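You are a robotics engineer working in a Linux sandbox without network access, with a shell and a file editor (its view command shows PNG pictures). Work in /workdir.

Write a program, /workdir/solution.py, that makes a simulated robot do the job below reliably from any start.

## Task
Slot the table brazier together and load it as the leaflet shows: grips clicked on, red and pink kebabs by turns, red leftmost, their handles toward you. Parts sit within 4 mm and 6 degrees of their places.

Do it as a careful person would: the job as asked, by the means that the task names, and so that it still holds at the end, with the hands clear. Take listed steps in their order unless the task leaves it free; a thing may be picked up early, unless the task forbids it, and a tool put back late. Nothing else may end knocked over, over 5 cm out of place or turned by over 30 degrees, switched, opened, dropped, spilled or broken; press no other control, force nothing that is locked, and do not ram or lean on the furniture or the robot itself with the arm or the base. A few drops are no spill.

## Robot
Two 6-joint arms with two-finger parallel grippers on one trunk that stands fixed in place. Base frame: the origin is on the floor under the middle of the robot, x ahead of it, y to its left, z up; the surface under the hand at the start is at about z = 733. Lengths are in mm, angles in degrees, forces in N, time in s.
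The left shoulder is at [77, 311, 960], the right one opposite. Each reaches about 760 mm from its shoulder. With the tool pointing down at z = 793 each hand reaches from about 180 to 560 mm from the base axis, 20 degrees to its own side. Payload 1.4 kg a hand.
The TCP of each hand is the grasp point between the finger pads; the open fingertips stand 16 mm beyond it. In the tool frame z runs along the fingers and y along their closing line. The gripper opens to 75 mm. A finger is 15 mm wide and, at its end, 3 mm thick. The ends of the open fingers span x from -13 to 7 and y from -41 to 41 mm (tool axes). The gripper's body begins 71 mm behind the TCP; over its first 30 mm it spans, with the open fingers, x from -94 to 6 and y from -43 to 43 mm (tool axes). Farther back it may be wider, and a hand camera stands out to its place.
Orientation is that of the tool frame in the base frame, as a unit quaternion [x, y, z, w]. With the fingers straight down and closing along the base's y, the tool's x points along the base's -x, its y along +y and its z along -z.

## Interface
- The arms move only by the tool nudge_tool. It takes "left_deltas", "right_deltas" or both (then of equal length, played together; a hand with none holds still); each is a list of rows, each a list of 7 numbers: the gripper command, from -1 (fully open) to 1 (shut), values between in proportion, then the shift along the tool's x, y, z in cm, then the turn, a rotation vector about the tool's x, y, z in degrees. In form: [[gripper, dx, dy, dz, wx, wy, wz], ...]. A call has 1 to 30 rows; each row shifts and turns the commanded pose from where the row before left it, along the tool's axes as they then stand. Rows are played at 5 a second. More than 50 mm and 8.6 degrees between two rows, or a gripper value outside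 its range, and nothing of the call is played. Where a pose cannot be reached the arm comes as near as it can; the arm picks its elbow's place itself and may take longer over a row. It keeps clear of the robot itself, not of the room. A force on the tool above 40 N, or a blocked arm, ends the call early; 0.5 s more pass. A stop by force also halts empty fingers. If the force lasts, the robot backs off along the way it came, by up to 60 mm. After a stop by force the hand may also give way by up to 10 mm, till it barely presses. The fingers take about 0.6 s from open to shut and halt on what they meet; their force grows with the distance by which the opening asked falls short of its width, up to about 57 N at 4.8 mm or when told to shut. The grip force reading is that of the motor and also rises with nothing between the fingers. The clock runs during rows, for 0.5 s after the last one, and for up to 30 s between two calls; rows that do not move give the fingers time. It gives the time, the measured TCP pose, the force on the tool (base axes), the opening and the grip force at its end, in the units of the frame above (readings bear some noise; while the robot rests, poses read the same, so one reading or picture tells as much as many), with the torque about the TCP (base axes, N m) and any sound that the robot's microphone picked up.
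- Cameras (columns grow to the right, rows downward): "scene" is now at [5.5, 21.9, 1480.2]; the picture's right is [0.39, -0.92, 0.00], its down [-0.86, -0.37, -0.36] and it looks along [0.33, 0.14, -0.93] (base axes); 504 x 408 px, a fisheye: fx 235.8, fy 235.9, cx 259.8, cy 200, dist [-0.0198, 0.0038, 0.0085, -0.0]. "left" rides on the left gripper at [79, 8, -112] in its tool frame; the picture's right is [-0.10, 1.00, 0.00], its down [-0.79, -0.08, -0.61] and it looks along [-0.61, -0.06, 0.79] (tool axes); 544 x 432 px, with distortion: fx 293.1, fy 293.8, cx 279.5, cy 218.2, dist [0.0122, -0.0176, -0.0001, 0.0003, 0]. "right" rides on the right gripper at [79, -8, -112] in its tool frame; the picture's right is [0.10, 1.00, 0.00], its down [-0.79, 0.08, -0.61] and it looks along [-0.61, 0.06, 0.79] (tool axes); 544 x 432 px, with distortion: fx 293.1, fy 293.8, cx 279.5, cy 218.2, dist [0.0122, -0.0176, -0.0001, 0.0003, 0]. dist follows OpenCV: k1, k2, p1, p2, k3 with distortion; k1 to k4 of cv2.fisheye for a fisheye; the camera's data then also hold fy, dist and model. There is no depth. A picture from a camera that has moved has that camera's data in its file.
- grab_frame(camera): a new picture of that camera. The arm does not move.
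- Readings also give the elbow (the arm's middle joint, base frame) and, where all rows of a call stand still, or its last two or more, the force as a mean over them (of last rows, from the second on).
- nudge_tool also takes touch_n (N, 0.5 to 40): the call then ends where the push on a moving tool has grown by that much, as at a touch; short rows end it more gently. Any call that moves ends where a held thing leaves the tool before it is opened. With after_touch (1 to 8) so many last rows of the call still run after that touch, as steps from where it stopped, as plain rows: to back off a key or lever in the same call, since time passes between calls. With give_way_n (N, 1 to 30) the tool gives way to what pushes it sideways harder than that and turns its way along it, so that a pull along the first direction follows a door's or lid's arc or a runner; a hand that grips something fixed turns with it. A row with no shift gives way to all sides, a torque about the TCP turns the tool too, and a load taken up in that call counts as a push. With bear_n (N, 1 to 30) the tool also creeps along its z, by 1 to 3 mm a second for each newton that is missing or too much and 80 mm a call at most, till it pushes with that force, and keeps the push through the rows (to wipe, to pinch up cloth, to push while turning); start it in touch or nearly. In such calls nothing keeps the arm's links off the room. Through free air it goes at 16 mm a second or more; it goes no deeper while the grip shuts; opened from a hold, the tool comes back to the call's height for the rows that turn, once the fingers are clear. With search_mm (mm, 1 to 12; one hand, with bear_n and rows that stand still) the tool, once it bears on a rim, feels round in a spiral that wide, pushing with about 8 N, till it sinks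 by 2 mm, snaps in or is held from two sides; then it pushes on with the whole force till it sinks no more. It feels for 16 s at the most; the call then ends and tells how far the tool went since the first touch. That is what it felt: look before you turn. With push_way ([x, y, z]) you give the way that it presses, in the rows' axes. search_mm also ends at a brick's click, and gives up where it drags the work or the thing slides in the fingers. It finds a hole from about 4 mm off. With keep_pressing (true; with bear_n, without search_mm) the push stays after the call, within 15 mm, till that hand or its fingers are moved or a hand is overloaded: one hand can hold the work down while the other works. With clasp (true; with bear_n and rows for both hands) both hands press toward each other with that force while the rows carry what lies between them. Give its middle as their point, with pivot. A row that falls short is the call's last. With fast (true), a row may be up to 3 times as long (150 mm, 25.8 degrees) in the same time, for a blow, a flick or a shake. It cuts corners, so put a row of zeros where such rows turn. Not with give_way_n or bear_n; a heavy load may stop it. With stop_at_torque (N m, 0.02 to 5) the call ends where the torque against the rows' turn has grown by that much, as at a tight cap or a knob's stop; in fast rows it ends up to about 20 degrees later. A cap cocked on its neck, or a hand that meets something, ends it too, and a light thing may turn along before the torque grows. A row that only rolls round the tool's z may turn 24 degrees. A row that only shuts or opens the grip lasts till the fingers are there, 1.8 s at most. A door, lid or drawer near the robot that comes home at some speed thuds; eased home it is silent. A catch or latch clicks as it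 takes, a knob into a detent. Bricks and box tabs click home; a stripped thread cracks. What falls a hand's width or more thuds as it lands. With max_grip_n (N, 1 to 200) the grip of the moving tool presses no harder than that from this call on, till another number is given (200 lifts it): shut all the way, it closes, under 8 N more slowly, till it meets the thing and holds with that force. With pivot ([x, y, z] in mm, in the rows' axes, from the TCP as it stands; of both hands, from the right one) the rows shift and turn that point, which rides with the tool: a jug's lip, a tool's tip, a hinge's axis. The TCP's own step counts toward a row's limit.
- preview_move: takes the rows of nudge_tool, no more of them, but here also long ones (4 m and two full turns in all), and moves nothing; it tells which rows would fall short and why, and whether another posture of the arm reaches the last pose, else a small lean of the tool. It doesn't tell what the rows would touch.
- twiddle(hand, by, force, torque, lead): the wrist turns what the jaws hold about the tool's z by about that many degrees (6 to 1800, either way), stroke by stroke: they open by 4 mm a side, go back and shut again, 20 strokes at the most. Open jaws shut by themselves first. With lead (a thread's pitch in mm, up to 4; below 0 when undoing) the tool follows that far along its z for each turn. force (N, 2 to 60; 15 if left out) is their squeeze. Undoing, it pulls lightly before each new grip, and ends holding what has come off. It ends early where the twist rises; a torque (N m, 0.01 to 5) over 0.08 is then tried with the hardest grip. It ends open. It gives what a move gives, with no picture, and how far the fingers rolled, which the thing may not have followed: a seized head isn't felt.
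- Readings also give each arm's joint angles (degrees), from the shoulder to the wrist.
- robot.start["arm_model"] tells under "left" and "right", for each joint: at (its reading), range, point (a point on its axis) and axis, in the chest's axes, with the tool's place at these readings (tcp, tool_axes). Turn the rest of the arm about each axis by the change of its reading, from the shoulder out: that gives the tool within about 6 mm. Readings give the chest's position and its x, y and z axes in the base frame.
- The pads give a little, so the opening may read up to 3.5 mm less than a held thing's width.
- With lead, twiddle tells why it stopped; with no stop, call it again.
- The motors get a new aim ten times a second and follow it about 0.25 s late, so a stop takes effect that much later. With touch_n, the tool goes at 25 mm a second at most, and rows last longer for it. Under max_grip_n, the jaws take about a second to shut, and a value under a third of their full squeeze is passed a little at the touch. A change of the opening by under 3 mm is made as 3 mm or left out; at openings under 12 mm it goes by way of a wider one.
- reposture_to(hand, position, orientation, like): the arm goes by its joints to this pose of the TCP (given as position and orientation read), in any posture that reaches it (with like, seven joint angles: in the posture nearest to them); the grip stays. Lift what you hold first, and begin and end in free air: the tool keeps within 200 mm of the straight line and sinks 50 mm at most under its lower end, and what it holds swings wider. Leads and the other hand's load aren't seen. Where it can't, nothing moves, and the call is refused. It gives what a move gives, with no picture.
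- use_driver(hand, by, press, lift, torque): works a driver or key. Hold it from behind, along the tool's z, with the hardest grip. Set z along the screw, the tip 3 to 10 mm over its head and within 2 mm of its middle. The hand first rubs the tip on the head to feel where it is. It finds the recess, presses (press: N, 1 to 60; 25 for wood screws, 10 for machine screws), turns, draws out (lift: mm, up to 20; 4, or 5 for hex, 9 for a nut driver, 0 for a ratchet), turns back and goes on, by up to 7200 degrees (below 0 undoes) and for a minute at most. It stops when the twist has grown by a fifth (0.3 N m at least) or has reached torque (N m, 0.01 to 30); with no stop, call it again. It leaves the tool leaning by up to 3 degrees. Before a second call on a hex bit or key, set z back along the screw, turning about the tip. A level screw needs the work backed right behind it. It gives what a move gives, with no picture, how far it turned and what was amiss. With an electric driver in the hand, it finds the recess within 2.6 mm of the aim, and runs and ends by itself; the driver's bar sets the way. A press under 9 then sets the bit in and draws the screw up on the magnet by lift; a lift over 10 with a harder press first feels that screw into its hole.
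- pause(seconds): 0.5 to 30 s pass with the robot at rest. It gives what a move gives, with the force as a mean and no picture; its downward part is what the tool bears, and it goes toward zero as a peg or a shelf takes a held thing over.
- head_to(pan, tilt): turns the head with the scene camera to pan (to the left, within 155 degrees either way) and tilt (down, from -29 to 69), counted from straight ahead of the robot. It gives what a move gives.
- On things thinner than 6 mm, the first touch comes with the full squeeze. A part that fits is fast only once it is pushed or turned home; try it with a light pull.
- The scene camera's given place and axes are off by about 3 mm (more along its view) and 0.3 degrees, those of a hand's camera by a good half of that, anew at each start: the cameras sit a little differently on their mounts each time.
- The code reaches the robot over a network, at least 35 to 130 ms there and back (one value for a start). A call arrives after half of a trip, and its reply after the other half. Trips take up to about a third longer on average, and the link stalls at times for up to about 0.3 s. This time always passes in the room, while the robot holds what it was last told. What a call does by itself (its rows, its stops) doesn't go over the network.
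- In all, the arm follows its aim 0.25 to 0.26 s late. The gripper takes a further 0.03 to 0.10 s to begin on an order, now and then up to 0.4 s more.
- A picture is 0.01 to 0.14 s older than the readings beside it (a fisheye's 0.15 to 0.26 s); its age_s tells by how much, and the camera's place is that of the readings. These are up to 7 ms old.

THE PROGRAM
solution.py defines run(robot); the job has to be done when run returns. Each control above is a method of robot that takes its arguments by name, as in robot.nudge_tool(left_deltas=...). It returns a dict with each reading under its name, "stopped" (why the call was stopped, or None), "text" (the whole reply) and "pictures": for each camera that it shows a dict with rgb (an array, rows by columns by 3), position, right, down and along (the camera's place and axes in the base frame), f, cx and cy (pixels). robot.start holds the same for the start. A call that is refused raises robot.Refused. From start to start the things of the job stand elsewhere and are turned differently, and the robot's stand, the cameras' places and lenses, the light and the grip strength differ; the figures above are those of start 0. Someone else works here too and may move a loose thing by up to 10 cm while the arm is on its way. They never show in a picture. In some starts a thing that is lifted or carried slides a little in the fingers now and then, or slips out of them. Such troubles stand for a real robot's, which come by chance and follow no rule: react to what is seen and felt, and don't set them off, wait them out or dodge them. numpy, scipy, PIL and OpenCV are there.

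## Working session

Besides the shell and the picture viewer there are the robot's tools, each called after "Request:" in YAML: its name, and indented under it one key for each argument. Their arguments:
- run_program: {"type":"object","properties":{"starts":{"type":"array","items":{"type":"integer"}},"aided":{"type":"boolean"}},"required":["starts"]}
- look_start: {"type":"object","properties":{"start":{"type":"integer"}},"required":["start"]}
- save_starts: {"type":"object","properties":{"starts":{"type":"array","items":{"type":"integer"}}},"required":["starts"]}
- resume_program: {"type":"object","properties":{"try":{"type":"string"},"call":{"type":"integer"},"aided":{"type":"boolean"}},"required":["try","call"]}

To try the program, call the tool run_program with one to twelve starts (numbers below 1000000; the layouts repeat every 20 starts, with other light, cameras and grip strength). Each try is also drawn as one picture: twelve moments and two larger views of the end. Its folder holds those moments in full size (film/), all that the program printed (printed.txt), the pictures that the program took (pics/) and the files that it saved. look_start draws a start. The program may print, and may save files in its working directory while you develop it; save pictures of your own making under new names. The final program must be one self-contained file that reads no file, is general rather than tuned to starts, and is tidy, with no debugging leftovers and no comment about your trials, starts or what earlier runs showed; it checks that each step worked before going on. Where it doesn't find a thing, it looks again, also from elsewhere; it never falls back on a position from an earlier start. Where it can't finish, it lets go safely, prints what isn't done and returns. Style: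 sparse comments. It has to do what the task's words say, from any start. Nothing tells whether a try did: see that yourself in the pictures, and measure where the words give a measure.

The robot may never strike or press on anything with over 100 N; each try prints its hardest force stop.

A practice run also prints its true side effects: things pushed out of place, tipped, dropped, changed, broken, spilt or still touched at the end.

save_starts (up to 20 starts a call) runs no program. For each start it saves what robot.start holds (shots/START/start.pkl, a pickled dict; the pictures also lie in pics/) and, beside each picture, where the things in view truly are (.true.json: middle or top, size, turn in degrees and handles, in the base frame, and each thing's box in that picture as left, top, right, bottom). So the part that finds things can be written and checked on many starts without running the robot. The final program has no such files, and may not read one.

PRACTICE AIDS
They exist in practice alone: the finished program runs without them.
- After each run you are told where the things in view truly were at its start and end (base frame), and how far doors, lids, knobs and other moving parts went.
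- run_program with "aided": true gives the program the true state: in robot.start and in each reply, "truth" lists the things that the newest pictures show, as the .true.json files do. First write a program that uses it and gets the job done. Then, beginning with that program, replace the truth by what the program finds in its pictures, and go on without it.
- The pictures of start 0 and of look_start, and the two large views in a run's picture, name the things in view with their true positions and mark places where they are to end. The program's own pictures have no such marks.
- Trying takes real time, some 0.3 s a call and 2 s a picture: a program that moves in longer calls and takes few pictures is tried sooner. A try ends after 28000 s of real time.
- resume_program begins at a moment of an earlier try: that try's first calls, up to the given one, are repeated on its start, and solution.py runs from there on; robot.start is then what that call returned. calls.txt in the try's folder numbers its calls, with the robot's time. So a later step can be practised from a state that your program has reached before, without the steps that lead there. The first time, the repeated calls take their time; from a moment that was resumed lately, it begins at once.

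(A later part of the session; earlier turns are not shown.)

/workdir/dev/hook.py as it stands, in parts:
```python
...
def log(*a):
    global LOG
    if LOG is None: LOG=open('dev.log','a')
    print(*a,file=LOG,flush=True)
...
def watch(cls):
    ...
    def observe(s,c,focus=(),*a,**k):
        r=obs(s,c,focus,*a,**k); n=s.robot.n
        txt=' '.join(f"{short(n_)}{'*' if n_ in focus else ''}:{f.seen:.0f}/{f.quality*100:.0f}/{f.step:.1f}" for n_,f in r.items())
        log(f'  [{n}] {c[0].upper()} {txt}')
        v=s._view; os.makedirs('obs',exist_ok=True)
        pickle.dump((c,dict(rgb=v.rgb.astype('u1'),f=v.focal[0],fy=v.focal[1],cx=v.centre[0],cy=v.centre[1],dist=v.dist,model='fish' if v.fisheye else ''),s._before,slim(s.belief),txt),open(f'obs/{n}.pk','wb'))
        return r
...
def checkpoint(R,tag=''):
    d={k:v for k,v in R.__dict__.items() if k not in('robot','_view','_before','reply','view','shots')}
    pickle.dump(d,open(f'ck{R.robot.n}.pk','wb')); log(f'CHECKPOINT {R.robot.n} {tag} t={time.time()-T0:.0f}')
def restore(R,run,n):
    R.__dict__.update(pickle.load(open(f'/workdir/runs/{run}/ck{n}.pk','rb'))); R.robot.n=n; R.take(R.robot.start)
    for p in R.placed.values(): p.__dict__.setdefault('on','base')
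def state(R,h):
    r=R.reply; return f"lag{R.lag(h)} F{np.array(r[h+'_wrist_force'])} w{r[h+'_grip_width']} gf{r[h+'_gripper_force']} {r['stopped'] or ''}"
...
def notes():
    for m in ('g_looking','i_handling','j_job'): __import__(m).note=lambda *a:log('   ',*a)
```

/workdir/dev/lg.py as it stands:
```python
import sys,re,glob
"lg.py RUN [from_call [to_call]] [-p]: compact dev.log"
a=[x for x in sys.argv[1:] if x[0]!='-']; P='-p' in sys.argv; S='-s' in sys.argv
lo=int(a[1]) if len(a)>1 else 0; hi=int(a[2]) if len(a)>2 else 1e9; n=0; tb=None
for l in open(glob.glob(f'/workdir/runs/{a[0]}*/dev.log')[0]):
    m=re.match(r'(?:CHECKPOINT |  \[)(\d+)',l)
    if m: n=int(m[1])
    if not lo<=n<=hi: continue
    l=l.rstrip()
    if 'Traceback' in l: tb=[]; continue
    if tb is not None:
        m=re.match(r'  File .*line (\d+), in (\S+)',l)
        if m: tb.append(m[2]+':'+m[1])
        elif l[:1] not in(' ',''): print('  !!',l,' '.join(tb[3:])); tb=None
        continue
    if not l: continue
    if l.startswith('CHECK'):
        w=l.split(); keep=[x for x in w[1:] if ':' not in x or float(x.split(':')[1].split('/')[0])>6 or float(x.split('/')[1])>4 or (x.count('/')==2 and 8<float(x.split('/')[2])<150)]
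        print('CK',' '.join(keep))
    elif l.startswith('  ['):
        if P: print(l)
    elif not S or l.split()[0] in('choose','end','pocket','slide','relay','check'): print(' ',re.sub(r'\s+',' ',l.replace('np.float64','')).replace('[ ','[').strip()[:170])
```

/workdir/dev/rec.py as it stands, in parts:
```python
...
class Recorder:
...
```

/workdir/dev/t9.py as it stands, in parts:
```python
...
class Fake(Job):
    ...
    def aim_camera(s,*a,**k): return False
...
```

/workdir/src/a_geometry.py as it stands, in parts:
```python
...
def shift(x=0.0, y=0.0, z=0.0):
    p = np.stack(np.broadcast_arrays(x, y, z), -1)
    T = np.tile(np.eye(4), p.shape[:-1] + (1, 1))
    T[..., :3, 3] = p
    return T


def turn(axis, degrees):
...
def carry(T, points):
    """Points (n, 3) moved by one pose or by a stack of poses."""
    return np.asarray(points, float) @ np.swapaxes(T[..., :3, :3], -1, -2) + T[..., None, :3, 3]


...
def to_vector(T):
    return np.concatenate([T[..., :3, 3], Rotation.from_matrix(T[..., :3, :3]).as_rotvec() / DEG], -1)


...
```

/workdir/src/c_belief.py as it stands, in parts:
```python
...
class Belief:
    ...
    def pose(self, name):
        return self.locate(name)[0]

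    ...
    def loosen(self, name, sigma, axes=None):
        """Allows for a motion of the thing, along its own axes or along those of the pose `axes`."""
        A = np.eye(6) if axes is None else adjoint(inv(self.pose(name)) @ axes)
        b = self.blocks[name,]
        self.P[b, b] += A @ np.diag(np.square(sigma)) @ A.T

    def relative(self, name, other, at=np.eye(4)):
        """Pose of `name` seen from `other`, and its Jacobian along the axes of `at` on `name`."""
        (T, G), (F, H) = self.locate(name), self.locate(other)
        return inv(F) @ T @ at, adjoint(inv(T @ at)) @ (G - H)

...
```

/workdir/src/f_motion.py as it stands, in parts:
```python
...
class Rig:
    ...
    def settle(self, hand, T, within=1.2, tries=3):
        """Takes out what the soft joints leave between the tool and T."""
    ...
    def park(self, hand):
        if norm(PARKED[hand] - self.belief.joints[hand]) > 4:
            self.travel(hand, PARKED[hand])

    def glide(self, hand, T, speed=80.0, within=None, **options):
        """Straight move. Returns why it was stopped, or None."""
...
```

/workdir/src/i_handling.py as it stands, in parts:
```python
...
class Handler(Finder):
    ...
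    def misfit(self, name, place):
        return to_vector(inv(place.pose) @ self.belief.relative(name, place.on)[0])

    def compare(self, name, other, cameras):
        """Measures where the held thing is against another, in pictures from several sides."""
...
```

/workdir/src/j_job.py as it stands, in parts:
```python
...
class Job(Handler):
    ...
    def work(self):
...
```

```bash
cd /workdir; cat src/c_belief.py src/d_vision.py
```

```text
from b_shapes import *  # DEV


# ---------------------------------------------------------------- belief

CAMERA_PLACE = {"left": (79, 7.7, -112), "right": (79, -7.7, -112)}
ARM_ERRORS = dict(zero=[0.7, 0.7, 0.7, 2.4, 2.4, 3.6], sag=[0.04, 0.08, 0.3, 0.6], stand=[15, 15, 12, 0.5, 1.1, 0.01],
                  play=[0.08, 0.08, 0.08, 0.1, 0.1, 0.1], mount=[1.2, 1.2, 1.9, 0.2, 0.2, 0.2])
SAG = np.array([0.05, 0.03, 0.55, 0.8])
MASS = dict(end_plate=(0.45, (0, 0, 47)), side_plate=(0.45, (0, 0, 37)), grate=(0.45, (0, 0, 3)),
            briquette=(0.07, (0, 0, 0)), red_kebab=(0.08, (-10, 0, 0)), pink_kebab=(0.08, (-10, 0, 0)))


class Belief:
    """Extended Kalman filter over the errors of arms and cameras and the poses of all things."""

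    def __init__(self):
        self.x, self.P, self.blocks = np.zeros(0), np.zeros((0, 0)), {}
        self.things, self.joints, self.opening, self.mounts = {}, {}, {}, {}
        self.pressing = dict.fromkeys(HANDS, 0.0)
        self.fence, self.floor, self.front = np.array([-600.0, 800.0]), TABLE, 180.0
        for hand in HANDS:
            for part, sigma in ARM_ERRORS.items():
                self.renew((hand, part), sigma)
            usual = shift(400, 250 * SIDE[hand], 850) @ DOWN
            self.joints[hand] = backward(hand, usual)[0]
            self.constrain(hand, None, usual, [6, 6, 6, 99, 99, 99])
        self.renew(("scene", "mount"), [3, 3, 5, 0.35, 0.35, 0.35])

    def renew(self, key, sigma):
        if key not in self.blocks:
            self.blocks[key] = slice(len(self.x), len(self.x) + len(sigma))
            self.x, self.P = np.pad(self.x, (0, len(sigma))), np.pad(self.P, (0, len(sigma)))
        b = self.blocks[key]
        self.x[b] = self.P[b] = self.P[:, b] = 0
        self.P[b, b] = np.diag(np.square(sigma))

    def value(self, *key):
        return self.x[self.blocks[key]]

    def read(self, hand, tool, opening):
        joints = backward(hand, tool)[0]
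        moved = np.abs(joints - self.joints[hand])
        keep = np.exp(-moved / 20 - moved.sum() / 200)
        b = self.blocks[hand, "play"]
        self.x[b] *= keep
        self.P[b] *= keep[:, None]
        self.P[:, b] *= keep
        self.P[b, b] += np.diag((1 - keep ** 2) * np.square(ARM_ERRORS["play"]))
        self.joints[hand], self.opening[hand] = joints, opening

    def held(self, hand):
        return [name for name, thing in self.things.items() if thing.parent == hand]

    def torques(self, hand, joints, links=True):
        """Torque on the joints from pressing down, from what the hand holds and perhaps from the arm itself, N m."""
        frames = chain(hand, joints)
        origin = [f[..., :3, 3] for f in frames]
        masses = [(1, 1.0, (origin[1] + origin[2]) / 2), (2, 1.2, (origin[2] + origin[3]) / 2),
                  (3, 0.6, origin[4]), (5, 0.7, carry(frames[6], [(-38, 0, -95)])[..., 0, :])] * links
        masses.append((5, -self.pressing[hand] / 9.81, carry(frames[6], [(0, 0, 10)])[..., 0, :]))
        for name in self.held(hand):
            thing = self.things[name]
            mass, point = MASS.get(thing.kind, (0, (0, 0, 0)))
            masses.append((5, mass, carry(frames[6] @ thing.local, [point])[..., 0, :]))
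        out = np.zeros_like(joints)
        for k in range(1, 6):
            axis = frames[k][..., :3, "xyz".index(LINKS[k][0])]
            for link, mass, p in masses:
                if link >= k:
                    lever = p - origin[k]
                    out[..., k] += 0.00981 * mass * (lever[..., 0] * axis[..., 1] - lever[..., 1] * axis[..., 0])
        return out

    def joint_error(self, hand, joints):
        torque = self.torques(hand, joints)[..., 1:5]
        error = np.zeros_like(joints) + self.value(hand, "zero") + self.value(hand, "play")
        error[..., 1:5] += torque * (SAG + self.value(hand, "sag"))
        return error, torque

    def stand(self, hand):
        return shift(*shoulder(hand)) @ from_vector(self.value(hand, "stand")) @ shift(*-shoulder(hand))

    def true_tool(self, hand, joints):
        return self.stand(hand) @ forward(hand, joints + self.joint_error(hand, joints)[0])

    def solve(self, hand, T):
        """Motor angles that put the tool truly at T, and the degrees to spare."""
        true, stretch = backward(hand, inv(self.stand(hand)) @ T)
        joints = true - self.joint_error(hand, true)[0]
        joints = true - self.joint_error(hand, joints)[0]
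        limit = np.minimum(joints - LIMITS[0], LIMITS[1] - joints).min(-1)
        return joints, np.minimum(limit, stretch / 2)

    def locate(self, name):
        """Pose of a hand, camera or thing, and how it moves with the state."""
        G = np.zeros((6, len(self.x)))
        if name is None:
            return np.eye(4), G
        if name in HANDS:
            error, torque = self.joint_error(name, self.joints[name])
            frames = self.stand(name) @ np.array(chain(name, self.joints[name] + error))
            twists = np.column_stack([adjoint(f)[:, 3 + "xyz".index(link[0])] for f, link in zip(frames, LINKS)])
            G[:, self.blocks[name, "zero"]] = G[:, self.blocks[name, "play"]] = twists
            G[:, self.blocks[name, "sag"]] = twists[:, 1:5] * torque
            G[:, self.blocks[name, "stand"]] = adjoint(shift(*frames[0][:3, 3]))
            return frames[6], G
        if name in self.things:
            parent, local, key = self.things[name].parent, self.things[name].local, (name,)
        else:
            parent, local, key = name[0] if name[0] in HANDS else None, self.mounts[name[0]], name
        T, G = self.locate(parent)
        T = T @ local
        G[:, self.blocks[key]] += adjoint(T @ shift(*self.value(*key)[:3]))
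        return T @ from_vector(self.value(*key)), G

    def pose(self, name):
        return self.locate(name)[0]

    def shape(self, name):
        if name in HANDS:
            return hand_shape(name, round(4 * self.opening[name]) / 4)
        return SHAPES[self.things[name].kind]

    def named(self, *kinds):
        return [name for name, thing in self.things.items() if thing.kind in kinds]

    def put(self, name, kind, T, sigma, parent=None):
        """Starts a thing afresh at T (given in the parent's frame), with deviations along its own axes."""
        self.things[name] = SimpleNamespace(kind=kind, parent=parent, local=np.array(T))
        self.renew((name,), sigma)

    def attach(self, name, parent):
        (T, G), (F, H), b = self.locate(name), self.locate(parent), self.blocks[name,]
        A = np.eye(len(self.x))
        A[b] = adjoint(inv(T)) @ (G - H)
        self.P = A @ self.P @ A.T
        self.x[b] = 0
        self.things[name].parent, self.things[name].local = parent, inv(F) @ T

    def loosen(self, name, sigma, axes=None):
        """Allows for a motion of the thing, along its own axes or along those of the pose `axes`."""
        A = np.eye(6) if axes is None else adjoint(inv(self.pose(name)) @ axes)
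        b = self.blocks[name,]
        self.P[b, b] += A @ np.diag(np.square(sigma)) @ A.T

    def relative(self, name, other, at=np.eye(4)):
        """Pose of `name` seen from `other`, and its Jacobian along the axes of `at` on `name`."""
        (T, G), (F, H) = self.locate(name), self.locate(other)
        return inv(F) @ T @ at, adjoint(inv(T @ at)) @ (G - H)

    def spread(self, name, other=None, at=np.eye(4)):
        H = self.relative(name, other, at)[1]
        return np.sqrt(np.maximum(np.diag(H @ self.P @ H.T), 0))

    def constrain(self, name, other, wanted, sigma, at=np.eye(4)):
        """Takes in that frame `at` on the thing stands at `wanted` on the other, within sigma."""
        T, H = self.relative(name, other, at)
        K = self.P @ H.T @ np.linalg.inv(H @ self.P @ H.T + np.diag(np.square(sigma)))
        self.x += K @ to_vector(inv(T) @ wanted)
        self.P -= K @ H @ self.P
        self.P = (self.P + self.P.T) / 2

    def solids(self, names, near=None, reach=0.0):
        """Face planes of the named things' solids, perhaps only of things near some points."""
        parts = []
        for name in names:
            T, s = self.pose(name), self.shape(name)
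            if near is None or norm(near - carry(T, [s.middle])).min() < s.radius + reach:
                parts.append((s.planes @ inv(T), s.counts, s.colours, np.full(len(s.counts), name)))
        if not parts:
            return None
        planes, counts, colours, owners = (np.concatenate(column) for column in zip(*parts))
        return SimpleNamespace(planes=planes, starts=np.cumsum(counts) - counts, counts=counts, colours=colours,
                               owners=owners)
from c_belief import *  # DEV


# ---------------------------------------------------------------- vision

TO_RGB = np.array([[1, 1, 1], [2 / 3, -1 / 3, -1 / 3], [1 / 3, 1 / 3, -2 / 3]])
TO_COLOUR = np.linalg.inv(TO_RGB)
# Brightness, hue and saturation, weighted so that shadows count for little.
METRIC = np.array([[0.8, 0, 0], [0, 4.5, 0.8], [0, -2.25, 1.6]])
TO_FEATURE = (TO_COLOUR @ METRIC).astype(np.float32)


def sample(image, uv):
    flat = np.asarray(uv, np.float32).reshape(-1, 2)
    maps = np.pad(flat, ((0, -len(flat) % 1024), (0, 0))).reshape(-1, 1024, 2)
    out = cv2.remap(image, maps, None, cv2.INTER_LINEAR, borderMode=cv2.BORDER_REPLICATE)
    return out.reshape(-1, *image.shape[2:])[:len(flat)].reshape(uv.shape[:-1] + image.shape[2:])


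class View:
    """One picture with its lens."""

    def __init__(self, camera, picture):
        self.camera, self.key = camera, (camera, "mount")
        self.rgb = np.ascontiguousarray(picture["rgb"], np.float32)
        self.log = np.log(self.rgb + 8)
        self.features = self.log @ TO_FEATURE
        self.size = np.array(self.rgb.shape[1::-1])
        self.focal = np.array([picture["f"], picture.get("fy", picture["f"])], float)
        self.centre = np.array([picture["cx"], picture["cy"]], float)
        self.dist = np.r_[picture.get("dist", []), np.zeros(5)]
        self.fisheye = "fish" in str(picture.get("model"))

    def project(self, X):
        """Pixels of points given in the camera's frame."""
        k = self.dist
        if self.fisheye:
            r = np.maximum(norm(X[..., :2]), 1e-6)
            t = np.minimum(np.arctan2(r, X[..., 2]), 1.5)
            xy = X[..., :2] * (t * (1 + k[0] * t ** 2 + k[1] * t ** 4 + k[2] * t ** 6 + k[3] * t ** 8) / r)[..., None]
        else:
            x, y = np.moveaxis(np.clip(X[..., :2] / np.maximum(X[..., 2:], 1e-3), -50, 50), -1, 0)
            r = np.minimum(x * x + y * y, 2)
            f = 1 + k[0] * r + k[1] * r ** 2 + k[4] * r ** 3
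            xy = np.stack([x * f + 2 * k[2] * x * y + k[3] * (r + 2 * x * x),
                           y * f + 2 * k[3] * x * y + k[2] * (r + 2 * y * y)], -1)
        return xy * self.focal + self.centre

    def inside(self, uv, border=5):
        return ((uv > border) & (uv < self.size - 1 - border)).all(-1)


def cast(belief, camera, eye, points, skip=(), grow=1.5):
    """For rays from the eye through the points: where each enters and leaves each solid (1 is the point)."""
    names = [n for n in list(belief.things) + list(HANDS) if n not in skip]
    S = belief.solids(names)
    pad = np.repeat(np.where(np.isin(S.owners, HANDS), grow, -0.3), S.counts)
    room = (pad - S.planes @ np.r_[eye, 1]).astype(np.float32)
    slope = (points - eye).astype(np.float32) @ S.planes[:, :3].T.astype(np.float32)
    t = room / np.where(np.abs(slope) < 1e-6, np.float32(1e-6), slope)
    enter = np.maximum.reduceat(np.where(slope <= -1e-6, t, np.float32(-1e6)), S.starts, 1)
    leave = np.minimum.reduceat(np.where(slope > -1e-6, t, np.float32(1e6)), S.starts, 1)
    hit = (enter < leave) & (leave > 0)
    if camera in HANDS:
        hit[:, np.flatnonzero(S.owners == camera)[belief.shape(camera).body:]] = False
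    return np.where(hit, enter, np.inf), leave, S


def behind_arms(belief, camera, eye, points):
    balls = np.vstack([arm_spheres(hand, belief.pose(hand)) for hand in HANDS if hand != camera]) - eye
    rays = unit(points - eye)
    along = np.clip(rays @ balls.T, 0, norm(points - eye)[:, None])
    return (norm(along[..., None] * rays[:, None] - balls) < np.resize(ARM_RADII, len(balls))).any(1)


def visible_edges(belief, view, names):
    """Points on the things' edges that the camera should see, with the contrast expected across each."""
    if not names:
        return None
    C = belief.pose(view.key)
    eye, rows = C[:3, 3], []
    for k, name in enumerate(names):
        T, s = belief.pose(name), belief.shape(name).samples
        X = carry(T, s[:, :3])
        along, n1, n2 = (s[:, i:i + 3] @ T[:3, :3].T for i in (3, 6, 9))
        ray, scale = unit(eye - X), view.focal[0] / norm(eye - X)
        f1, f2 = (n1 * ray).sum(1), (n2 * ray).sum(1)
        crease = (f1 > 0) & (f2 > 0)
        keep = np.where(crease, np.minimum(f1 * s[:, 12], f2 * s[:, 13]) * scale > 3, np.maximum(f1, f2) > 0)
        keep &= view.inside(view.project(carry(inv(C), X))) & (np.abs((along * ray).sum(1)) < 0.97)
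        rows.append(np.c_[s, X, along, n1 + n2, scale, crease, np.full(len(s), k)][keep])
    rows = np.vstack(rows)
    if not len(rows):
        return None
    X, owner = rows[:, 17:20], rows[:, 28].astype(int)
    enter, leave, S = cast(belief, view.camera, eye, X)
    depth = norm(X - eye)[:, None]
    own = S.owners == np.array(names)[owner][:, None]
    ahead = (enter - 1) * depth < -1.0
    blocking = ahead & ~(own & (((1 - leave) * depth < 1) & ((leave - enter) * depth < 8)
                                | np.isin(S.owners, HANDS)))
    behind = np.where(ahead | (own & ((enter - 1) * depth < 5)), np.inf, enter)
    to_table = (TABLE - eye[2]) / np.minimum(X[:, 2] - eye[2], -1e-6)
    foot = eye + (X - eye) * to_table[:, None]
    ground = np.where((np.abs(foot[:, 0] - 530) < 320) & (np.abs(foot[:, 1]) < 650), WOOD, ANY)
    backdrop = np.where(behind.min(1) < to_table, S.colours[behind.argmin(1)], ground)
    colour = rows[:, 15].astype(int)
    contrast = (COLOURS[backdrop] - COLOURS[colour]) @ METRIC
    contrast[(rows[:, 27] > 0) | (backdrop == ANY) | (colour == ANY) | (norm(contrast) < 0.4)] = 0
    keep = ~blocking.any(1) & ~behind_arms(belief, view.camera, eye, X)
    if not keep.any():
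        return None
    rows, X, owner = rows[keep], X[keep], owner[keep]
    uv = view.project(carry(inv(C), X))
    tangent = view.project(carry(inv(C), X + rows[:, 20:23])) - uv
    across = unit(tangent)[:, ::-1] * (1, -1)
    across *= np.where(((view.project(carry(inv(C), X + rows[:, 23:26])) - uv) * across).sum(1) < 0, -1, 1)[:, None]
    pixels = norm(tangent) * rows[:, 14]
    line = np.unique(owner * 10000 + rows[:, 16], return_inverse=True)[1]
    length = np.bincount(line, pixels)[line]
    count = pixels / length * np.minimum(length / 10, np.sqrt(length / 10))
    return SimpleNamespace(names=names, owner=owner, local=rows[:, :3], across=across, contrast=contrast[keep],
                           count=count, sigma=np.hypot(0.4, rows[:, 16] % 1 * 10 * rows[:, 26]), line=rows[:, 16], uv=uv)


def linearise(belief, view, E, basis):
    """Pixels of the edge points, and their derivatives along the columns of a basis of the state."""
    C, camera = belief.locate(view.key)
    uv, D = np.zeros((len(E.owner), 2)), np.zeros((len(E.owner), 2, basis.shape[1]))
    for k, name in enumerate(E.names):
        mine = E.owner == k
        if mine.any():
            T, G = belief.locate(name)
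            X = carry(inv(C) @ T, E.local[mine])
            twist = adjoint(inv(C)) @ (G - camera) @ basis
            uv[mine] = view.project(X)
            lens = np.stack([view.project(X + 0.1 * e) - uv[mine] for e in np.eye(3)], -1) * 10
            D[mine] = lens @ (twist[:3] + DEG * np.cross(twist[3:].T, X[:, None]).transpose(0, 2, 1))
    return uv, D


def rough_matches(view, E, uv, D):
    """Annealed random search for steps that lay the edges on the picture's; the best few that differ."""
    rng = np.random.default_rng(0)
    _, reach, axes = np.linalg.svd(D.reshape(-1, D.shape[2]) / np.sqrt(len(uv)), full_matrices=False)
    if reach[0] < 1.0:
        return np.zeros((1, D.shape[2]))
    axes, reach = axes[reach > 0.5][:8], reach[reach > 0.5][:8]
    weight = E.count * np.where(norm(E.contrast) > 0, 1, 0.6)
    pick = np.searchsorted(np.cumsum(weight), (np.arange(200) + 0.5) * weight.sum() / 200)
    pick, times = np.unique(pick, return_counts=True)
    weight = times / 200 * min(weight.sum(), 40) * 1.5
    move = (D[pick] @ axes.T).astype(np.float32).reshape(-1, len(axes))
    signed, way = norm(E.contrast[pick]) > 0, (unit(E.contrast[pick]) / 0.35).astype(np.float32)
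    scale = float(np.clip(reach[0] / 3, 1.3, 7))
    z = rng.normal(size=(int(np.clip(60 * np.prod(1 + reach / scale), 400, 9000)), len(axes))) * 1.25
    z[0] = 0
    while True:
        soft = cv2.GaussianBlur(view.features, (0, 0), scale * 0.55)
        at = uv[pick].astype(np.float32) + (z.astype(np.float32) @ move.T).reshape(len(z), -1, 2)
        off = (E.across[pick] * scale).astype(np.float32)
        step = sample(soft, at + off) - sample(soft, at - off)
        fit = np.tanh(np.where(signed, np.einsum("pnc,nc->pn", step, way),
                               np.sqrt(np.einsum("pnc,pnc->pn", step, step)) / 0.35))
        z = z[np.argsort(0.35 * (z ** 2).sum(1) - fit @ weight)]
        best = []
        while len(z) and len(best) < 30:
            best.append(z[0])
            z = z[norm((z - z[0]) * reach) > (2.0 if scale == 1 else 0.8 * scale)]
        if scale == 1:
            return np.array(best[:4]) @ axes
        scale = max(scale / 1.45, 1)
        z = np.repeat(best, 8 + 120 // np.arange(2, len(best) + 2), 0)
        z = np.vstack([best, z + rng.normal(size=z.shape) * np.minimum(scale / reach / 2, 0.6)])


def find_peaks(view, E, uv):
    """Offsets and strengths of the picture's edges across each model edge."""
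    t = np.arange(-6, 6.01, 0.5)
    along = E.across[:, ::-1] * (1, -1)
    at = uv[:, None] + t[:, None] * E.across[:, None]
    profile = sum(sample(view.rgb, at + s * along[:, None]) for s in (-1.5, -0.5, 0.5, 1.5)) / 4
    slope = (profile[:, 3:] - profile[:, :-3]) / (profile.mean(1, keepdims=True) + 12) @ TO_FEATURE
    signed = (norm(E.contrast) > 0)[:, None]
    r = np.where(signed, (slope * unit(E.contrast)[:, None]).sum(2), norm(slope))
    a, b, c = r[:, :-2], r[:, 1:-1], r[:, 2:]
    offset = t[1:-4] + 0.75 + 0.25 * (a - c) / np.minimum(a - 2 * b + c, -1e-6)
    strength = np.clip((b - np.where(signed, 0.04, 0.07)) / np.maximum(0.15, 0.7 * b.max(1, keepdims=True)), 0, 1)
    peak = (b > a) & (b >= c)
    return np.where(peak, offset, 99), np.where(peak, strength, 0)


def refine(belief, view, E, start, basis, z):
    """Robust least squares from one rough match."""
    for widths in ((1.8, 1.5, 1.3), (1.3, 1.1, 1.0), (1.0, 0.9, 0.9)):
        belief.x = start + basis @ z
        if widths[0] > 1.5:
            E = visible_edges(belief, view, E.names) or E
        uv, D = linearise(belief, view, E, basis)
        J = np.einsum("nk,nkr->nr", E.across, D)
        offset, strength = find_peaks(view, E, uv)
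        origin, index = z, np.arange(len(uv))
        for width in widths:
            miss = offset - (J @ (z - origin))[:, None]
            match = strength / (1 + (miss / (width * E.sigma[:, None] / 0.6)) ** 2) ** 2
            best = match.argmax(1)
            weight = match[index, best] * E.count / E.sigma ** 2
            information = np.eye(len(z)) + (J.T * weight) @ J
            z = np.linalg.solve(information, (J.T * weight) @ (offset[index, best] + J @ origin))
    agree = (np.minimum(2 * strength, 1) * (np.abs(miss) < 2 * E.sigma[:, None])).max(1)
    share = E.count * np.where(norm(E.contrast) > 0, 1, 0.5)
    close = (agree + match[index, best]) @ share / share.sum() / 2
    return SimpleNamespace(z=z, spread=np.linalg.inv(information), seen=E.count.sum(), close=close,
                           quality=agree @ share / share.sum())


def fit(belief, view, names, least=0.55):
    """Lays the things' edges on the picture and updates the belief if they agree."""
    E = visible_edges(belief, view, names)
    if E is None or E.count.sum() < 3:
        return SimpleNamespace(ok=False, moved=False, seen=0.0, quality=0.0, step=0.0)
    H = np.vstack([belief.relative(name, view.key)[1] for name in names])
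    variance, axes = np.linalg.eigh(H @ belief.P @ H.T)
    basis = belief.P @ H.T @ (axes[:, variance > 1e-6] / np.sqrt(variance[variance > 1e-6]))
    start, seen = belief.x.copy(), E.count.sum()
    modes = [refine(belief, view, E, start, basis, z) for z in rough_matches(view, E, *linearise(belief, view, E, basis))]
    score = np.array([min(10 + 1.5 * seen, 70) * m.close * min(m.seen / seen, 1) ** 0.3 - m.z @ m.z / 2 for m in modes])
    best, odds = modes[score.argmax()], np.exp(score - score.max())
    best.step, best.moved = norm(best.z), False
    best.ok = best.quality > least and best.step < 6.5
    belief.x = start + basis @ best.z * best.ok
    if best.ok:
        doubt = sum(p * np.outer(m.z - best.z, m.z - best.z) for p, m in zip(odds / odds.sum(), modes))
        belief.P -= basis @ (np.eye(len(best.z)) - best.spread - doubt) @ basis.T
    return best


def track(belief, view, name, slack=None):
    """Fits a thing where it is believed to be and, if that agrees badly, with more freedom."""
    before = belief.x.copy(), belief.P.copy()
    tight = fit(belief, view, [name])
    if slack is None or tight.seen < 8 or tight.quality > 0.78:
        return tight
    after = belief.x, belief.P
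    belief.x, belief.P = before
    belief.loosen(name, *slack)
    loose = fit(belief, view, [name])
    if loose.ok and loose.quality > tight.quality + 0.1 and loose.seen > 0.6 * tight.seen:
        loose.moved = True
        return loose
    belief.x, belief.P = after
    return tight
```

```bash
cd /workdir; sed -n 60,200p src/b_shapes.py; cat dev/go.sh dev/driver.py; ls runs | tail -8
```

```text
            n = int(np.clip(length / 3, 1, 6 + length / 10))
            rows += [np.r_[a + (b - a) * (i + 0.75) / (n + 0.5), (b - a) / length, normals.ravel(), widths,
                           length / n, colour, k + slack / 10] for i in range(n)]
        self.samples = np.array(rows).reshape(-1, 17)
        return self


@functools.lru_cache(maxsize=4000)
def hull(raw, spacing):
    """Face planes of a convex solid, and points spread over its edges and faces."""
    points = np.frombuffer(raw).reshape(-1, 3)
    convex = ConvexHull(points)
    planes = convex.equations[np.unique(convex.equations.round(3), axis=0, return_index=True)[1]]
    skin = [points]
    pairs = {tuple(sorted(pair)) for face in convex.simplices for pair in itertools.combinations(face, 2)}
    for i, j in sorted(pairs):
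        faces = (np.abs(points[[i, j]] @ planes[:, :3].T + planes[:, 3]) < 0.05).all(0).sum()
        n = int(norm(points[i] - points[j]) / (spacing if faces > 1 else 2 * spacing))
        skin.append(np.linspace(points[i], points[j], n + 2)[1:-1])
    skin = np.vstack(skin)
    extra = skin[len(points):]
    extra = extra[np.unique((extra / (0.6 * spacing)).round(), axis=0, return_index=True)[1]]
    return planes, np.vstack([points, extra])


def mirrored(half):
    return half + [(-x, z) for x, z in half[::-1]]


def rounded(x, y, r, n=4):
    quarter = [(x - r + r * np.cos(t * DEG), y - r + r * np.sin(t * DEG)) for t in np.linspace(0, 90, n)]
    return mirrored([(a, -b) for a, b in quarter[::-1]] + quarter)


def circle(r, n, x=0.0, y=0.0, phase=0.0):
    t = (phase + np.arange(n) * 360 / n) * DEG
    return np.c_[x + r * np.cos(t), y + r * np.sin(t)]


FLOOR, END_X, SIDE_Y, LEDGE, TAB_TOP, SIDE_RISE, NOTCH = 9.0, 122.0, 65.0, 35.0, 125.0, 30.0, 67.0
NOTCHES = (-95, -57, -19, 19, 57, 95)


def base_shape():
    s = Shape()
    s.block((-148, 148), (-100.5, 100.5), (4, FLOOR), DARK)
    s.prism(rounded(150, 102.5, 10), (12, 17.3), DARK, ends=(1,), face=0)
    for a in (1, -1):
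        s.block((-144, 144), sorted((a * 98.5, a * 102.5)), (5.5, 17.3), DARK)
        s.block(sorted((a * 146, a * 150)), (-96, 96), (5.5, 17.3), DARK)
        for b in (1, -1):
            x0, x1 = a * END_X - 8, a * END_X + 8
            s.block((x0, x1), sorted((b * 70, b * 97)), (FLOOR, 29), ANY)
            for x, out in ((x0, -1), (x1, 1)):
                s.line((x, b * 70, 29), (x, b * 97, 29), ((out, 0, 0), UP), ANY, (25, 4))
            s.line((x0, b * 97, 29), (x1, b * 97, 29), ((0, b, 0), UP), ANY, (25, 4))
    s.slack = 1.3
    s.prism(rounded(150, 102.5, 10), (10, 15), DARK, ends=(0,))
    return s.finish(20)


def end_plate_shape():
    s = Shape()
    s.prism(mirrored([(90, 0), (90, 91), (86, 95), (70, 95), (67, 92), (67, 60), (63, 60), (63, 92), (60, 95),
                      (15, 95), (15, 121), (11, TAB_TOP)]), (-1.5, 1.5), DARK, UPRIGHT)
    for xs, zs in [((-90, 90), (0, 60)), ((-63, 63), (60, 95)), ((67, 90), (60, 95)), ((-90, -67), (60, 95)),
                   ((-15, 15), (95, TAB_TOP))]:
        s.block(xs, (-1.5, 1.5), zs, DARK)
    s.block((-45, 45), (-16, 16), (LEDGE - 4, LEDGE), DARK, edges=True)
    return s.finish()


def side_plate_shape():
    s = Shape()
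    half = [(117, 0), (120, 3), (120, 30), (124, 30), (124, 3), (127, 0), (140, 0), (140, 71), (136, 75)]
    for x in NOTCHES[:2:-1]:
        half += [(x + 9, 75), (x + 6, NOTCH), (x - 6, NOTCH), (x - 9, 75)]
    s.prism(mirrored(half), (-1.5, 1.5), ANY, UPRIGHT)
    for x in range(-90, 91, 30):
        s.prism(circle(4.5, 8, x, 28)[::-1], (-1.5, 1.5), ANY, UPRIGHT)
    for xs, zs in [((-120, 120), (0, 30)), ((124, 140), (0, 30)), ((-140, -124), (0, 30)), ((-140, 140), (30, NOTCH))]:
        s.block(xs, (-1.5, 1.5), zs, ANY)
    for a, b in zip((-148,) + NOTCHES, NOTCHES + (148,)):
        s.block((a + 8, b - 8), (-1.5, 1.5), (NOTCH, 75), ANY)
    return s.finish()


def grate_shape():
    s = Shape()
    s.prism(mirrored([(114.5, -59), (114.5, 59)]), (0, 4), DARK, face=7)
    bars = np.linspace(-55.5, 55.5, 9)
    for y in bars:
        s.block((-114.5, 114.5), (y - 3.5, y + 3.5), (0, 4), DARK)
    for x in (-110.5, 0, 110.5):
        s.block((x - 4, x + 4), (-59, 59), (0, 4), DARK)
    for a in (1, -1):
        x0, x1 = sorted((a * 4, a * 106.5))
        for y0, y1 in zip(bars[:-1] + 3.5, bars[1:] - 3.5):
            s.prism([(x0, y0), (x0, y1), (x1, y1), (x1, y0)], (0, 4), DARK, face=7)
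        for y in (-24, 24):
            s.block(sorted((a * 37, a * 99)), (y - 2, y + 2), (4, 12), DARK)
    s.block((-3, 3), (-14, 14), (4, 32), DARK, edges=True)
    return s.finish(20)


def briquette_shape():
    s = Shape()
    s.prism(circle(18, 6), (-43, 43), DARK, LENGTHWISE, solid=True)
    return s.finish()


def grip_shape():
    s = Shape()
    s.prism(mirrored([(29.6, 0.4), (29.6, 25.6)]), (-6.1, 6.1), BROWN, UPRIGHT, solid=True)
    return s.finish(8)


def kebab_shape(meat, radius):
    s = Shape()
    s.slack = 0.55
    s.prism(rounded(7.3, 6.1, 2.5, 3), (-159.3, -96), BROWN, LENGTHWISE, solid=True, face=0, creases=False)
    for xs in ((-96, -48), (48, 89.5)):
        s.block(xs, (-4.6, 4.6), (-1, 1), ANY, edges=True)
    s.slack = 1.3
    s.prism(circle(radius, 10), (-52, 52), meat, LENGTHWISE, solid=True, ends=(), face=0, creases=False)
    return s.finish()


def tray_shape():
    s = Shape()
    s.block((-142, 142), (-149, 149), (0, 4), WHITE)
    s.slack = 1.2
    s.prism(rounded(144, 151, 14), (3, 10), WHITE, face=0)
    for a in (1, -1):
        s.block((-138, 138), sorted((a * 147, a * 151)), (0, 11), WHITE)
        s.block(sorted((a * 140, a * 144)), (-145, 145), (0, 11), WHITE)
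    return s.finish(30)


RACK_PITCH, RACK_FLOOR = 55.0, 6.0

#!/bin/bash
# usage: go.sh [run ck [steps]]  -> writes the dev driver as solution.py
cd /workdir; cp dev/driver.py solution.py
if [ -n "$2" ]; then sed -i "s/^RESUME=None/RESUME=('$(basename runs/$1*)',$2)/" solution.py; fi
if [ -n "$3" ]; then sed -i "s/^STEPS=999/STEPS=$3/" solution.py; fi
grep -E "^(RESUME|STEPS)" solution.py
import sys; sys.path[:0]=['/workdir/src','/workdir/dev']
import traceback
from j_job import *
from hook import *
notes(); watch(Watcher)
RESUME=None
STEPS=999
class Dev(Job):
    steps=0
    def step(s):
        checkpoint(s,' '.join(map(short,list(s.placed)[-1:]))+f" clock {s.reply['clock']:.0f} "+(errs(s.belief,s.robot.truth) if s.robot.truth else ''))
        Dev.steps+=1
        if Dev.steps>STEPS: raise KeyboardInterrupt
        return Job.step(s)
def run(robot):
    R=Dev(Recorder(robot))
    if RESUME: restore(R,*RESUME)
    try: R.work()
    except KeyboardInterrupt: pass
    except Exception: log(traceback.format_exc())
    checkpoint(R,'end')
030_start27
031_start27
032_start27
033_start27
034_start27
035_start22
035_start36
036_start22
```

```bash
cd /workdir; cat dev/hook.py dev/rec.py; python3 dev/lg.py 036 -s | tail -40 | cut -c1-220
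```

```text
import sys,os,time,pickle; sys.path[:0]=['/workdir/src','/workdir/dev']
import d_vision, g_looking
from draw import *
from rec import Recorder
np.set_printoptions(precision=1,suppress=True,linewidth=170)
LOG=None; T0=time.time()
def log(*a):
    global LOG
    if LOG is None: LOG=open('dev.log','a')
    print(*a,file=LOG,flush=True)
def truth_things(B,truth,sig=1.5,seed=0):
    cnt={}; rng=np.random.default_rng(seed)
    for t in truth:
        k,T=true_pose(t); sg=[sig,sig,.3,.1,.1,1]
        if 'plate' in k: sg=[sig,sig,.5,1,.3,1]
        if k in('grate','briquette','grip'): T[2,3]+=TABLE-carry(T,SHAPES[k].corners)[:,2].min()
        if t['tilt']>45: sg=[sig,.5,sig,.5,1,.5] if k=='grip' else [2,2,2,2,2,2]
        if 'kebab' in k:
            sg=[2,sig,.5,3,1,1]; T[2,3]=751.7
        cnt[k]=cnt.get(k,0)+1; n=k if k in('base','grate') else f'{k}{cnt[k]}'; B.put(n,k,T,sg)
        if k=='end_plate' and t['tilt'] in(98,99) and t['centre'][2]<=745: snap(B,n)
    sp=min(B.named('side_plate'),key=lambda n:B.pose(n)[0,3])
    B.put('rack','rack',shift(*B.pose(sp)[:2,3],TABLE)@turn('z',-90),[1]*6)
    kb=B.named('red_kebab','pink_kebab')
    B.put('tray','tray',shift(*np.mean([carry(B.pose(n),[[-35,0,0]])[0] for n in kb],0)[:2],TABLE)@turn('z',heading(B.pose(kb[0]))),[2,2,.3,.1,.1,1])
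    B.fence=np.array([B.pose('tray')[1,3]-380,B.pose('rack')[1,3]+450])
def watch(cls):
    "logs each observation and keeps picture + belief"
    pic,obs=cls.picture,cls.observe
    def picture(s,c):
        s._view=pic(s,c); s._before=pickle.dumps(slim(s.belief)); return s._view
    def observe(s,c,focus=(),*a,**k):
        r=obs(s,c,focus,*a,**k); n=s.robot.n
        txt=' '.join(f"{short(n_)}{'*' if n_ in focus else ''}:{f.seen:.0f}/{f.quality*100:.0f}/{f.step:.1f}" for n_,f in r.items())
        log(f'  [{n}] {c[0].upper()} {txt}')
        v=s._view; os.makedirs('obs',exist_ok=True)
        pickle.dump((c,dict(rgb=v.rgb.astype('u1'),f=v.focal[0],fy=v.focal[1],cx=v.centre[0],cy=v.centre[1],dist=v.dist,model='fish' if v.fisheye else ''),s._before,slim(s.belief),txt),open(f'obs/{n}.pk','wb'))
        return r
    cls.picture,cls.observe=picture,observe
def slim(B):
    import copy; B=copy.copy(B); return B
def short(n): return {'end_':'E','side':'S','grat':'G','briq':'Q','grip':'g','red_':'r','pink':'p','base':'B','tray':'T'}.get(n[:4],n)+(n[-1] if n[-1].isdigit() else '')
def checkpoint(R,tag=''):
    d={k:v for k,v in R.__dict__.items() if k not in('robot','_view','_before','reply','view','shots')}
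    pickle.dump(d,open(f'ck{R.robot.n}.pk','wb')); log(f'CHECKPOINT {R.robot.n} {tag} t={time.time()-T0:.0f}')
def restore(R,run,n):
    R.__dict__.update(pickle.load(open(f'/workdir/runs/{run}/ck{n}.pk','rb'))); R.robot.n=n; R.take(R.robot.start)
    for p in R.placed.values(): p.__dict__.setdefault('on','base')
def state(R,h):
    r=R.reply; return f"lag{R.lag(h)} F{np.array(r[h+'_wrist_force'])} w{r[h+'_grip_width']} gf{r[h+'_gripper_force']} {r['stopped'] or ''}"
def snap(B,name):
    T=B.pose(name); p=T[:3,3]
    W=shift(p[0],p[1],0)@turn('z',heading(T))@turn('x',99.0); W[2,3]+=TABLE-carry(W,B.shape(name).corners)[:,2].min()
    B.put(name,'end_plate',W,[.2]*6); B.loosen(name,[1.5,1.5,0,0,0,1],shift(*carry(W,[(0,0,62)])[0]))
def upgrade(R):
    B=R.belief
    if not hasattr(B,'pressing'): B.pressing=dict.fromkeys(HANDS,0.0)
def tr(R,key):
    return [(t['centre'],t['yaw'],t['tilt']) for t in R.robot.truth if key in t['name']]

def err(B,n,tr):
    k=B.things[n].kind; T=B.pose(n); c=carry(T,[SHAPES[k].middle])[0]
    ts=[true_pose(t)[1] for t in tr if KIND.get(t['name'])==k]
    if not ts: return ''
    W=min(ts,key=lambda W:norm(carry(W,[SHAPES[k].middle])[0]-c))
    return f"{norm(carry(W,[SHAPES[k].middle])[0]-c):.0f}/{abs(wrap(heading(T)-heading(W),180)):.0f}"+(f"/{np.arccos(np.clip(T[:3,2]@W[:3,2],-1,1))/DEG:.0f}" if k in('grip','end_plate') else '')
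def errs(B,tr): return ' '.join(f'{short(n)}:{err(B,n,tr)}' for n in B.things if err(B,n,tr))
def notes():
    for m in ('g_looking','i_handling','j_job'): __import__(m).note=lambda *a:log('   ',*a)
import pickle,copy,os,time
class Recorder:
    "wraps the robot; logs calls and replies"
    def __init__(s,robot):
        s.r=robot; s.start=robot.start; s.Refused=robot.Refused; s.n=0; s.npic=0; s.f=open('log.pkl','ab'); s.truth=robot.start.get('truth')
        s.dump('start',{},robot.start)
    def dump(s,name,kw,r):
        r=dict(r); r['pictures']={c:{k:v for k,v in p.items() if k!='rgb'} for c,p in (r.get('pictures') or {}).items()}
        pickle.dump((s.n,name,kw,r),s.f); s.f.flush()
    def __getattr__(s,name):
        f=getattr(s.r,name)
        def g(**kw):
            s.n+=1; r=f(**kw); s.dump(name,kw,r)
            if r.get('truth') is not None: s.truth=r['truth']
            return r
        return g
def load(run):
    out=[]
    with open(run+'/log.pkl','rb') as f:
        while True:
            try: out.append(pickle.load(f))
            except EOFError: return out
CK 283 g2 clock 499 t=414
CK 317 g1 clock 582 t=547
  choose ('right', 'red_kebab3') flat [-127.2 0. 7.7 0. 164. 0. ] 3.4
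CK 331 g1 clock 603 E2:244/0/1 t=564
CK 343 r3 clock 623 t=586
CK 343 end t=586
```

```bash
cd /workdir; cat > dev/x1.py <<'E'
import sys; sys.path[:0]=['/workdir/src','/workdir/dev']
import traceback
from j_job import *
from hook import *
notes(); watch(Watcher)
class Dev(Job):
    def put(self, hand, name, place):
        B, helper, stage = self.belief, OTHER[hand], place.stage
        focus, cameras = [name, place.on], [hand]
        def over(height, across=0, tilt=0):
            return B.pose(place.on) @ place.pose @ shift(0, across, height) @ turn("x", tilt) @ inv(B.relative(name, hand)[0])
        self.park(helper)
        self.go(hand, over(stage.rise))
        B.loosen(place.on, [0.2, 0.2, 0.2, 0.7, 0.1, 0.1])
        self.observe(hand, focus)
        self.settle(hand, over(stage.rise), 3)
        mouth = carry(B.pose(place.on) @ place.pose, [(0, 0, stage.entry)])
        if self.aim_camera(helper, mouth, focus, B.relative(name, place.on)[1], (190, 320), 45):
            cameras.append(helper)
        def st(tag): log(f"   {tag:8s} [{self.robot.n}]", self.misfit(name, place), state(self,hand), self.heard)
        for tilt,e in [(14,0),(-14,0),(14,2.5),(14,-2.5),(-14,2.5),(-14,-2.5),(10,0),(-10,0)]:
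            self.glide(hand, over(stage.entry + 8), 60, within=2)
            B.loosen(place.on, [0.2, 0.2, 0.2, 0.7, 0.1, 0.1])
            self.compare(name, place.on, cameras)
            log('TRY',tilt,e,'plate',to_vector(B.relative(place.on,'base')[0]), [(t['centre'],t['tilt']) for t in self.robot.truth if 'grip' in t['name'] or 'end' in t['name']])
            s=np.sign(tilt); h=stage.entry
            self.glide(hand, over(h+5,e-3*s,tilt), 60, within=1); st('above')
            self.glide(hand, over(h-3.5,e-3*s,tilt), 30, contact=True); st('touch')
            for a in (1,4,7,10):
                self.glide(hand, over(h-4.5,e+a*s,tilt), 20, contact=True); st(f'slide{a}')
                if self.misfit(name,place)[2]<h-2.5: break
            y=self.misfit(name,place)[1]
            self.glide(hand, over(h-6,y,tilt/2), 20, contact=True); st('half')
            self.glide(hand, over(h-8,y,0), 20, contact=True); st('upright')
            self.glide(hand, over(h+4,y,0), 30, contact=True); st('out')
        raise KeyboardInterrupt
def run(robot):
    R=Dev(Recorder(robot))
    restore(R,'035_start22',283)
    try: R.work()
    except KeyboardInterrupt: pass
    except Exception: log(traceback.format_exc())
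    checkpoint(R,'end')
E
cp dev/x1.py solution.py
```

```text
(no output)
```

Request:
resume_program:
  try: "035_start22"
  call: 283
  aided: true

```text
start 22: the program ran to its end; ended at 635 s after 108 calls; force stops 0; side effects: mangal grip is still touched; picture: runs/037_start22/film.png
truly, at the start (base frame, mm): brazier base middle [454.0, 22.0, 747.0], turned -91.0 degrees; brazier end plate middle [500.0, 330.0, 801.0], turned -90.0 degrees; notched side plate middle [390.0, 330.0, 776.0], turned -90.0 degrees; brazier end plate middle [630.0, 291.0, 750.0], turned 16.0 degrees; notched side plate middle [445.0, 330.0, 776.0], turned -90.0 degrees; coal grate middle [290.0, 341.0, 749.0], turned 95.0 degrees; charcoal briquette middle [255.0, -1.0, 749.0], turned -130.0 degrees; charcoal briquette middle [251.0, -118.0, 749.0], turned 87.0 degrees; lamb cube kebab middle [434.0, -199.0, 751.0], turned -84.0 degrees; minced kebab middle [444.0, -293.0, 751.0], turned -84.0 degrees; lamb cube kebab middle [439.0, -246.0, 751.0], turned -84.0 degrees; minced kebab middle [458.0, -433.0, 751.0], turned -84.0 degrees; lamb cube kebab middle [453.0, -386.0, 751.0], turned -84.0 degrees; minced kebab middle [449.0, -340.0, 751.0], turned -84.0 degrees; wooden carrying grip middle [236.0, -213.0, 739.0], turned -39.0 degrees; wooden carrying grip middle [243.0, -406.0, 746.0], turned -109.0 degrees
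truly, at the end (base frame, mm): brazier base middle [454.0, 22.0, 747.0], turned -91.0 degrees; brazier end plate middle [454.0, 144.0, 803.0], turned 179.0 degrees; notched side plate middle [388.0, 23.0, 809.0], turned 89.0 degrees; brazier end plate middle [452.0, -99.0, 804.0], turned -1.0 degrees; notched side plate middle [518.0, 22.0, 809.0], turned 89.0 degrees; coal grate middle [453.0, 22.0, 791.0], turned 89.0 degrees; charcoal briquette middle [453.0, -46.0, 794.0], turned -91.0 degrees; charcoal briquette middle [457.0, 88.0, 795.0], turned 90.0 degrees; lamb cube kebab middle [434.0, -199.0, 751.0], turned -84.0 degrees; minced kebab middle [444.0, -293.0, 751.0], turned -84.0 degrees; lamb cube kebab middle [439.0, -246.0, 751.0], turned -84.0 degrees; minced kebab middle [458.0, -433.0, 751.0], turned -84.0 degrees; lamb cube kebab middle [453.0, -386.0, 751.0], turned -84.0 degrees; minced kebab middle [449.0, -340.0, 751.0], turned -84.0 degrees; wooden carrying grip middle [454.0, 144.0, 863.0], turned 179.0 degrees; wooden carrying grip middle [450.0, -98.0, 882.0], turned -1.0 degrees
```

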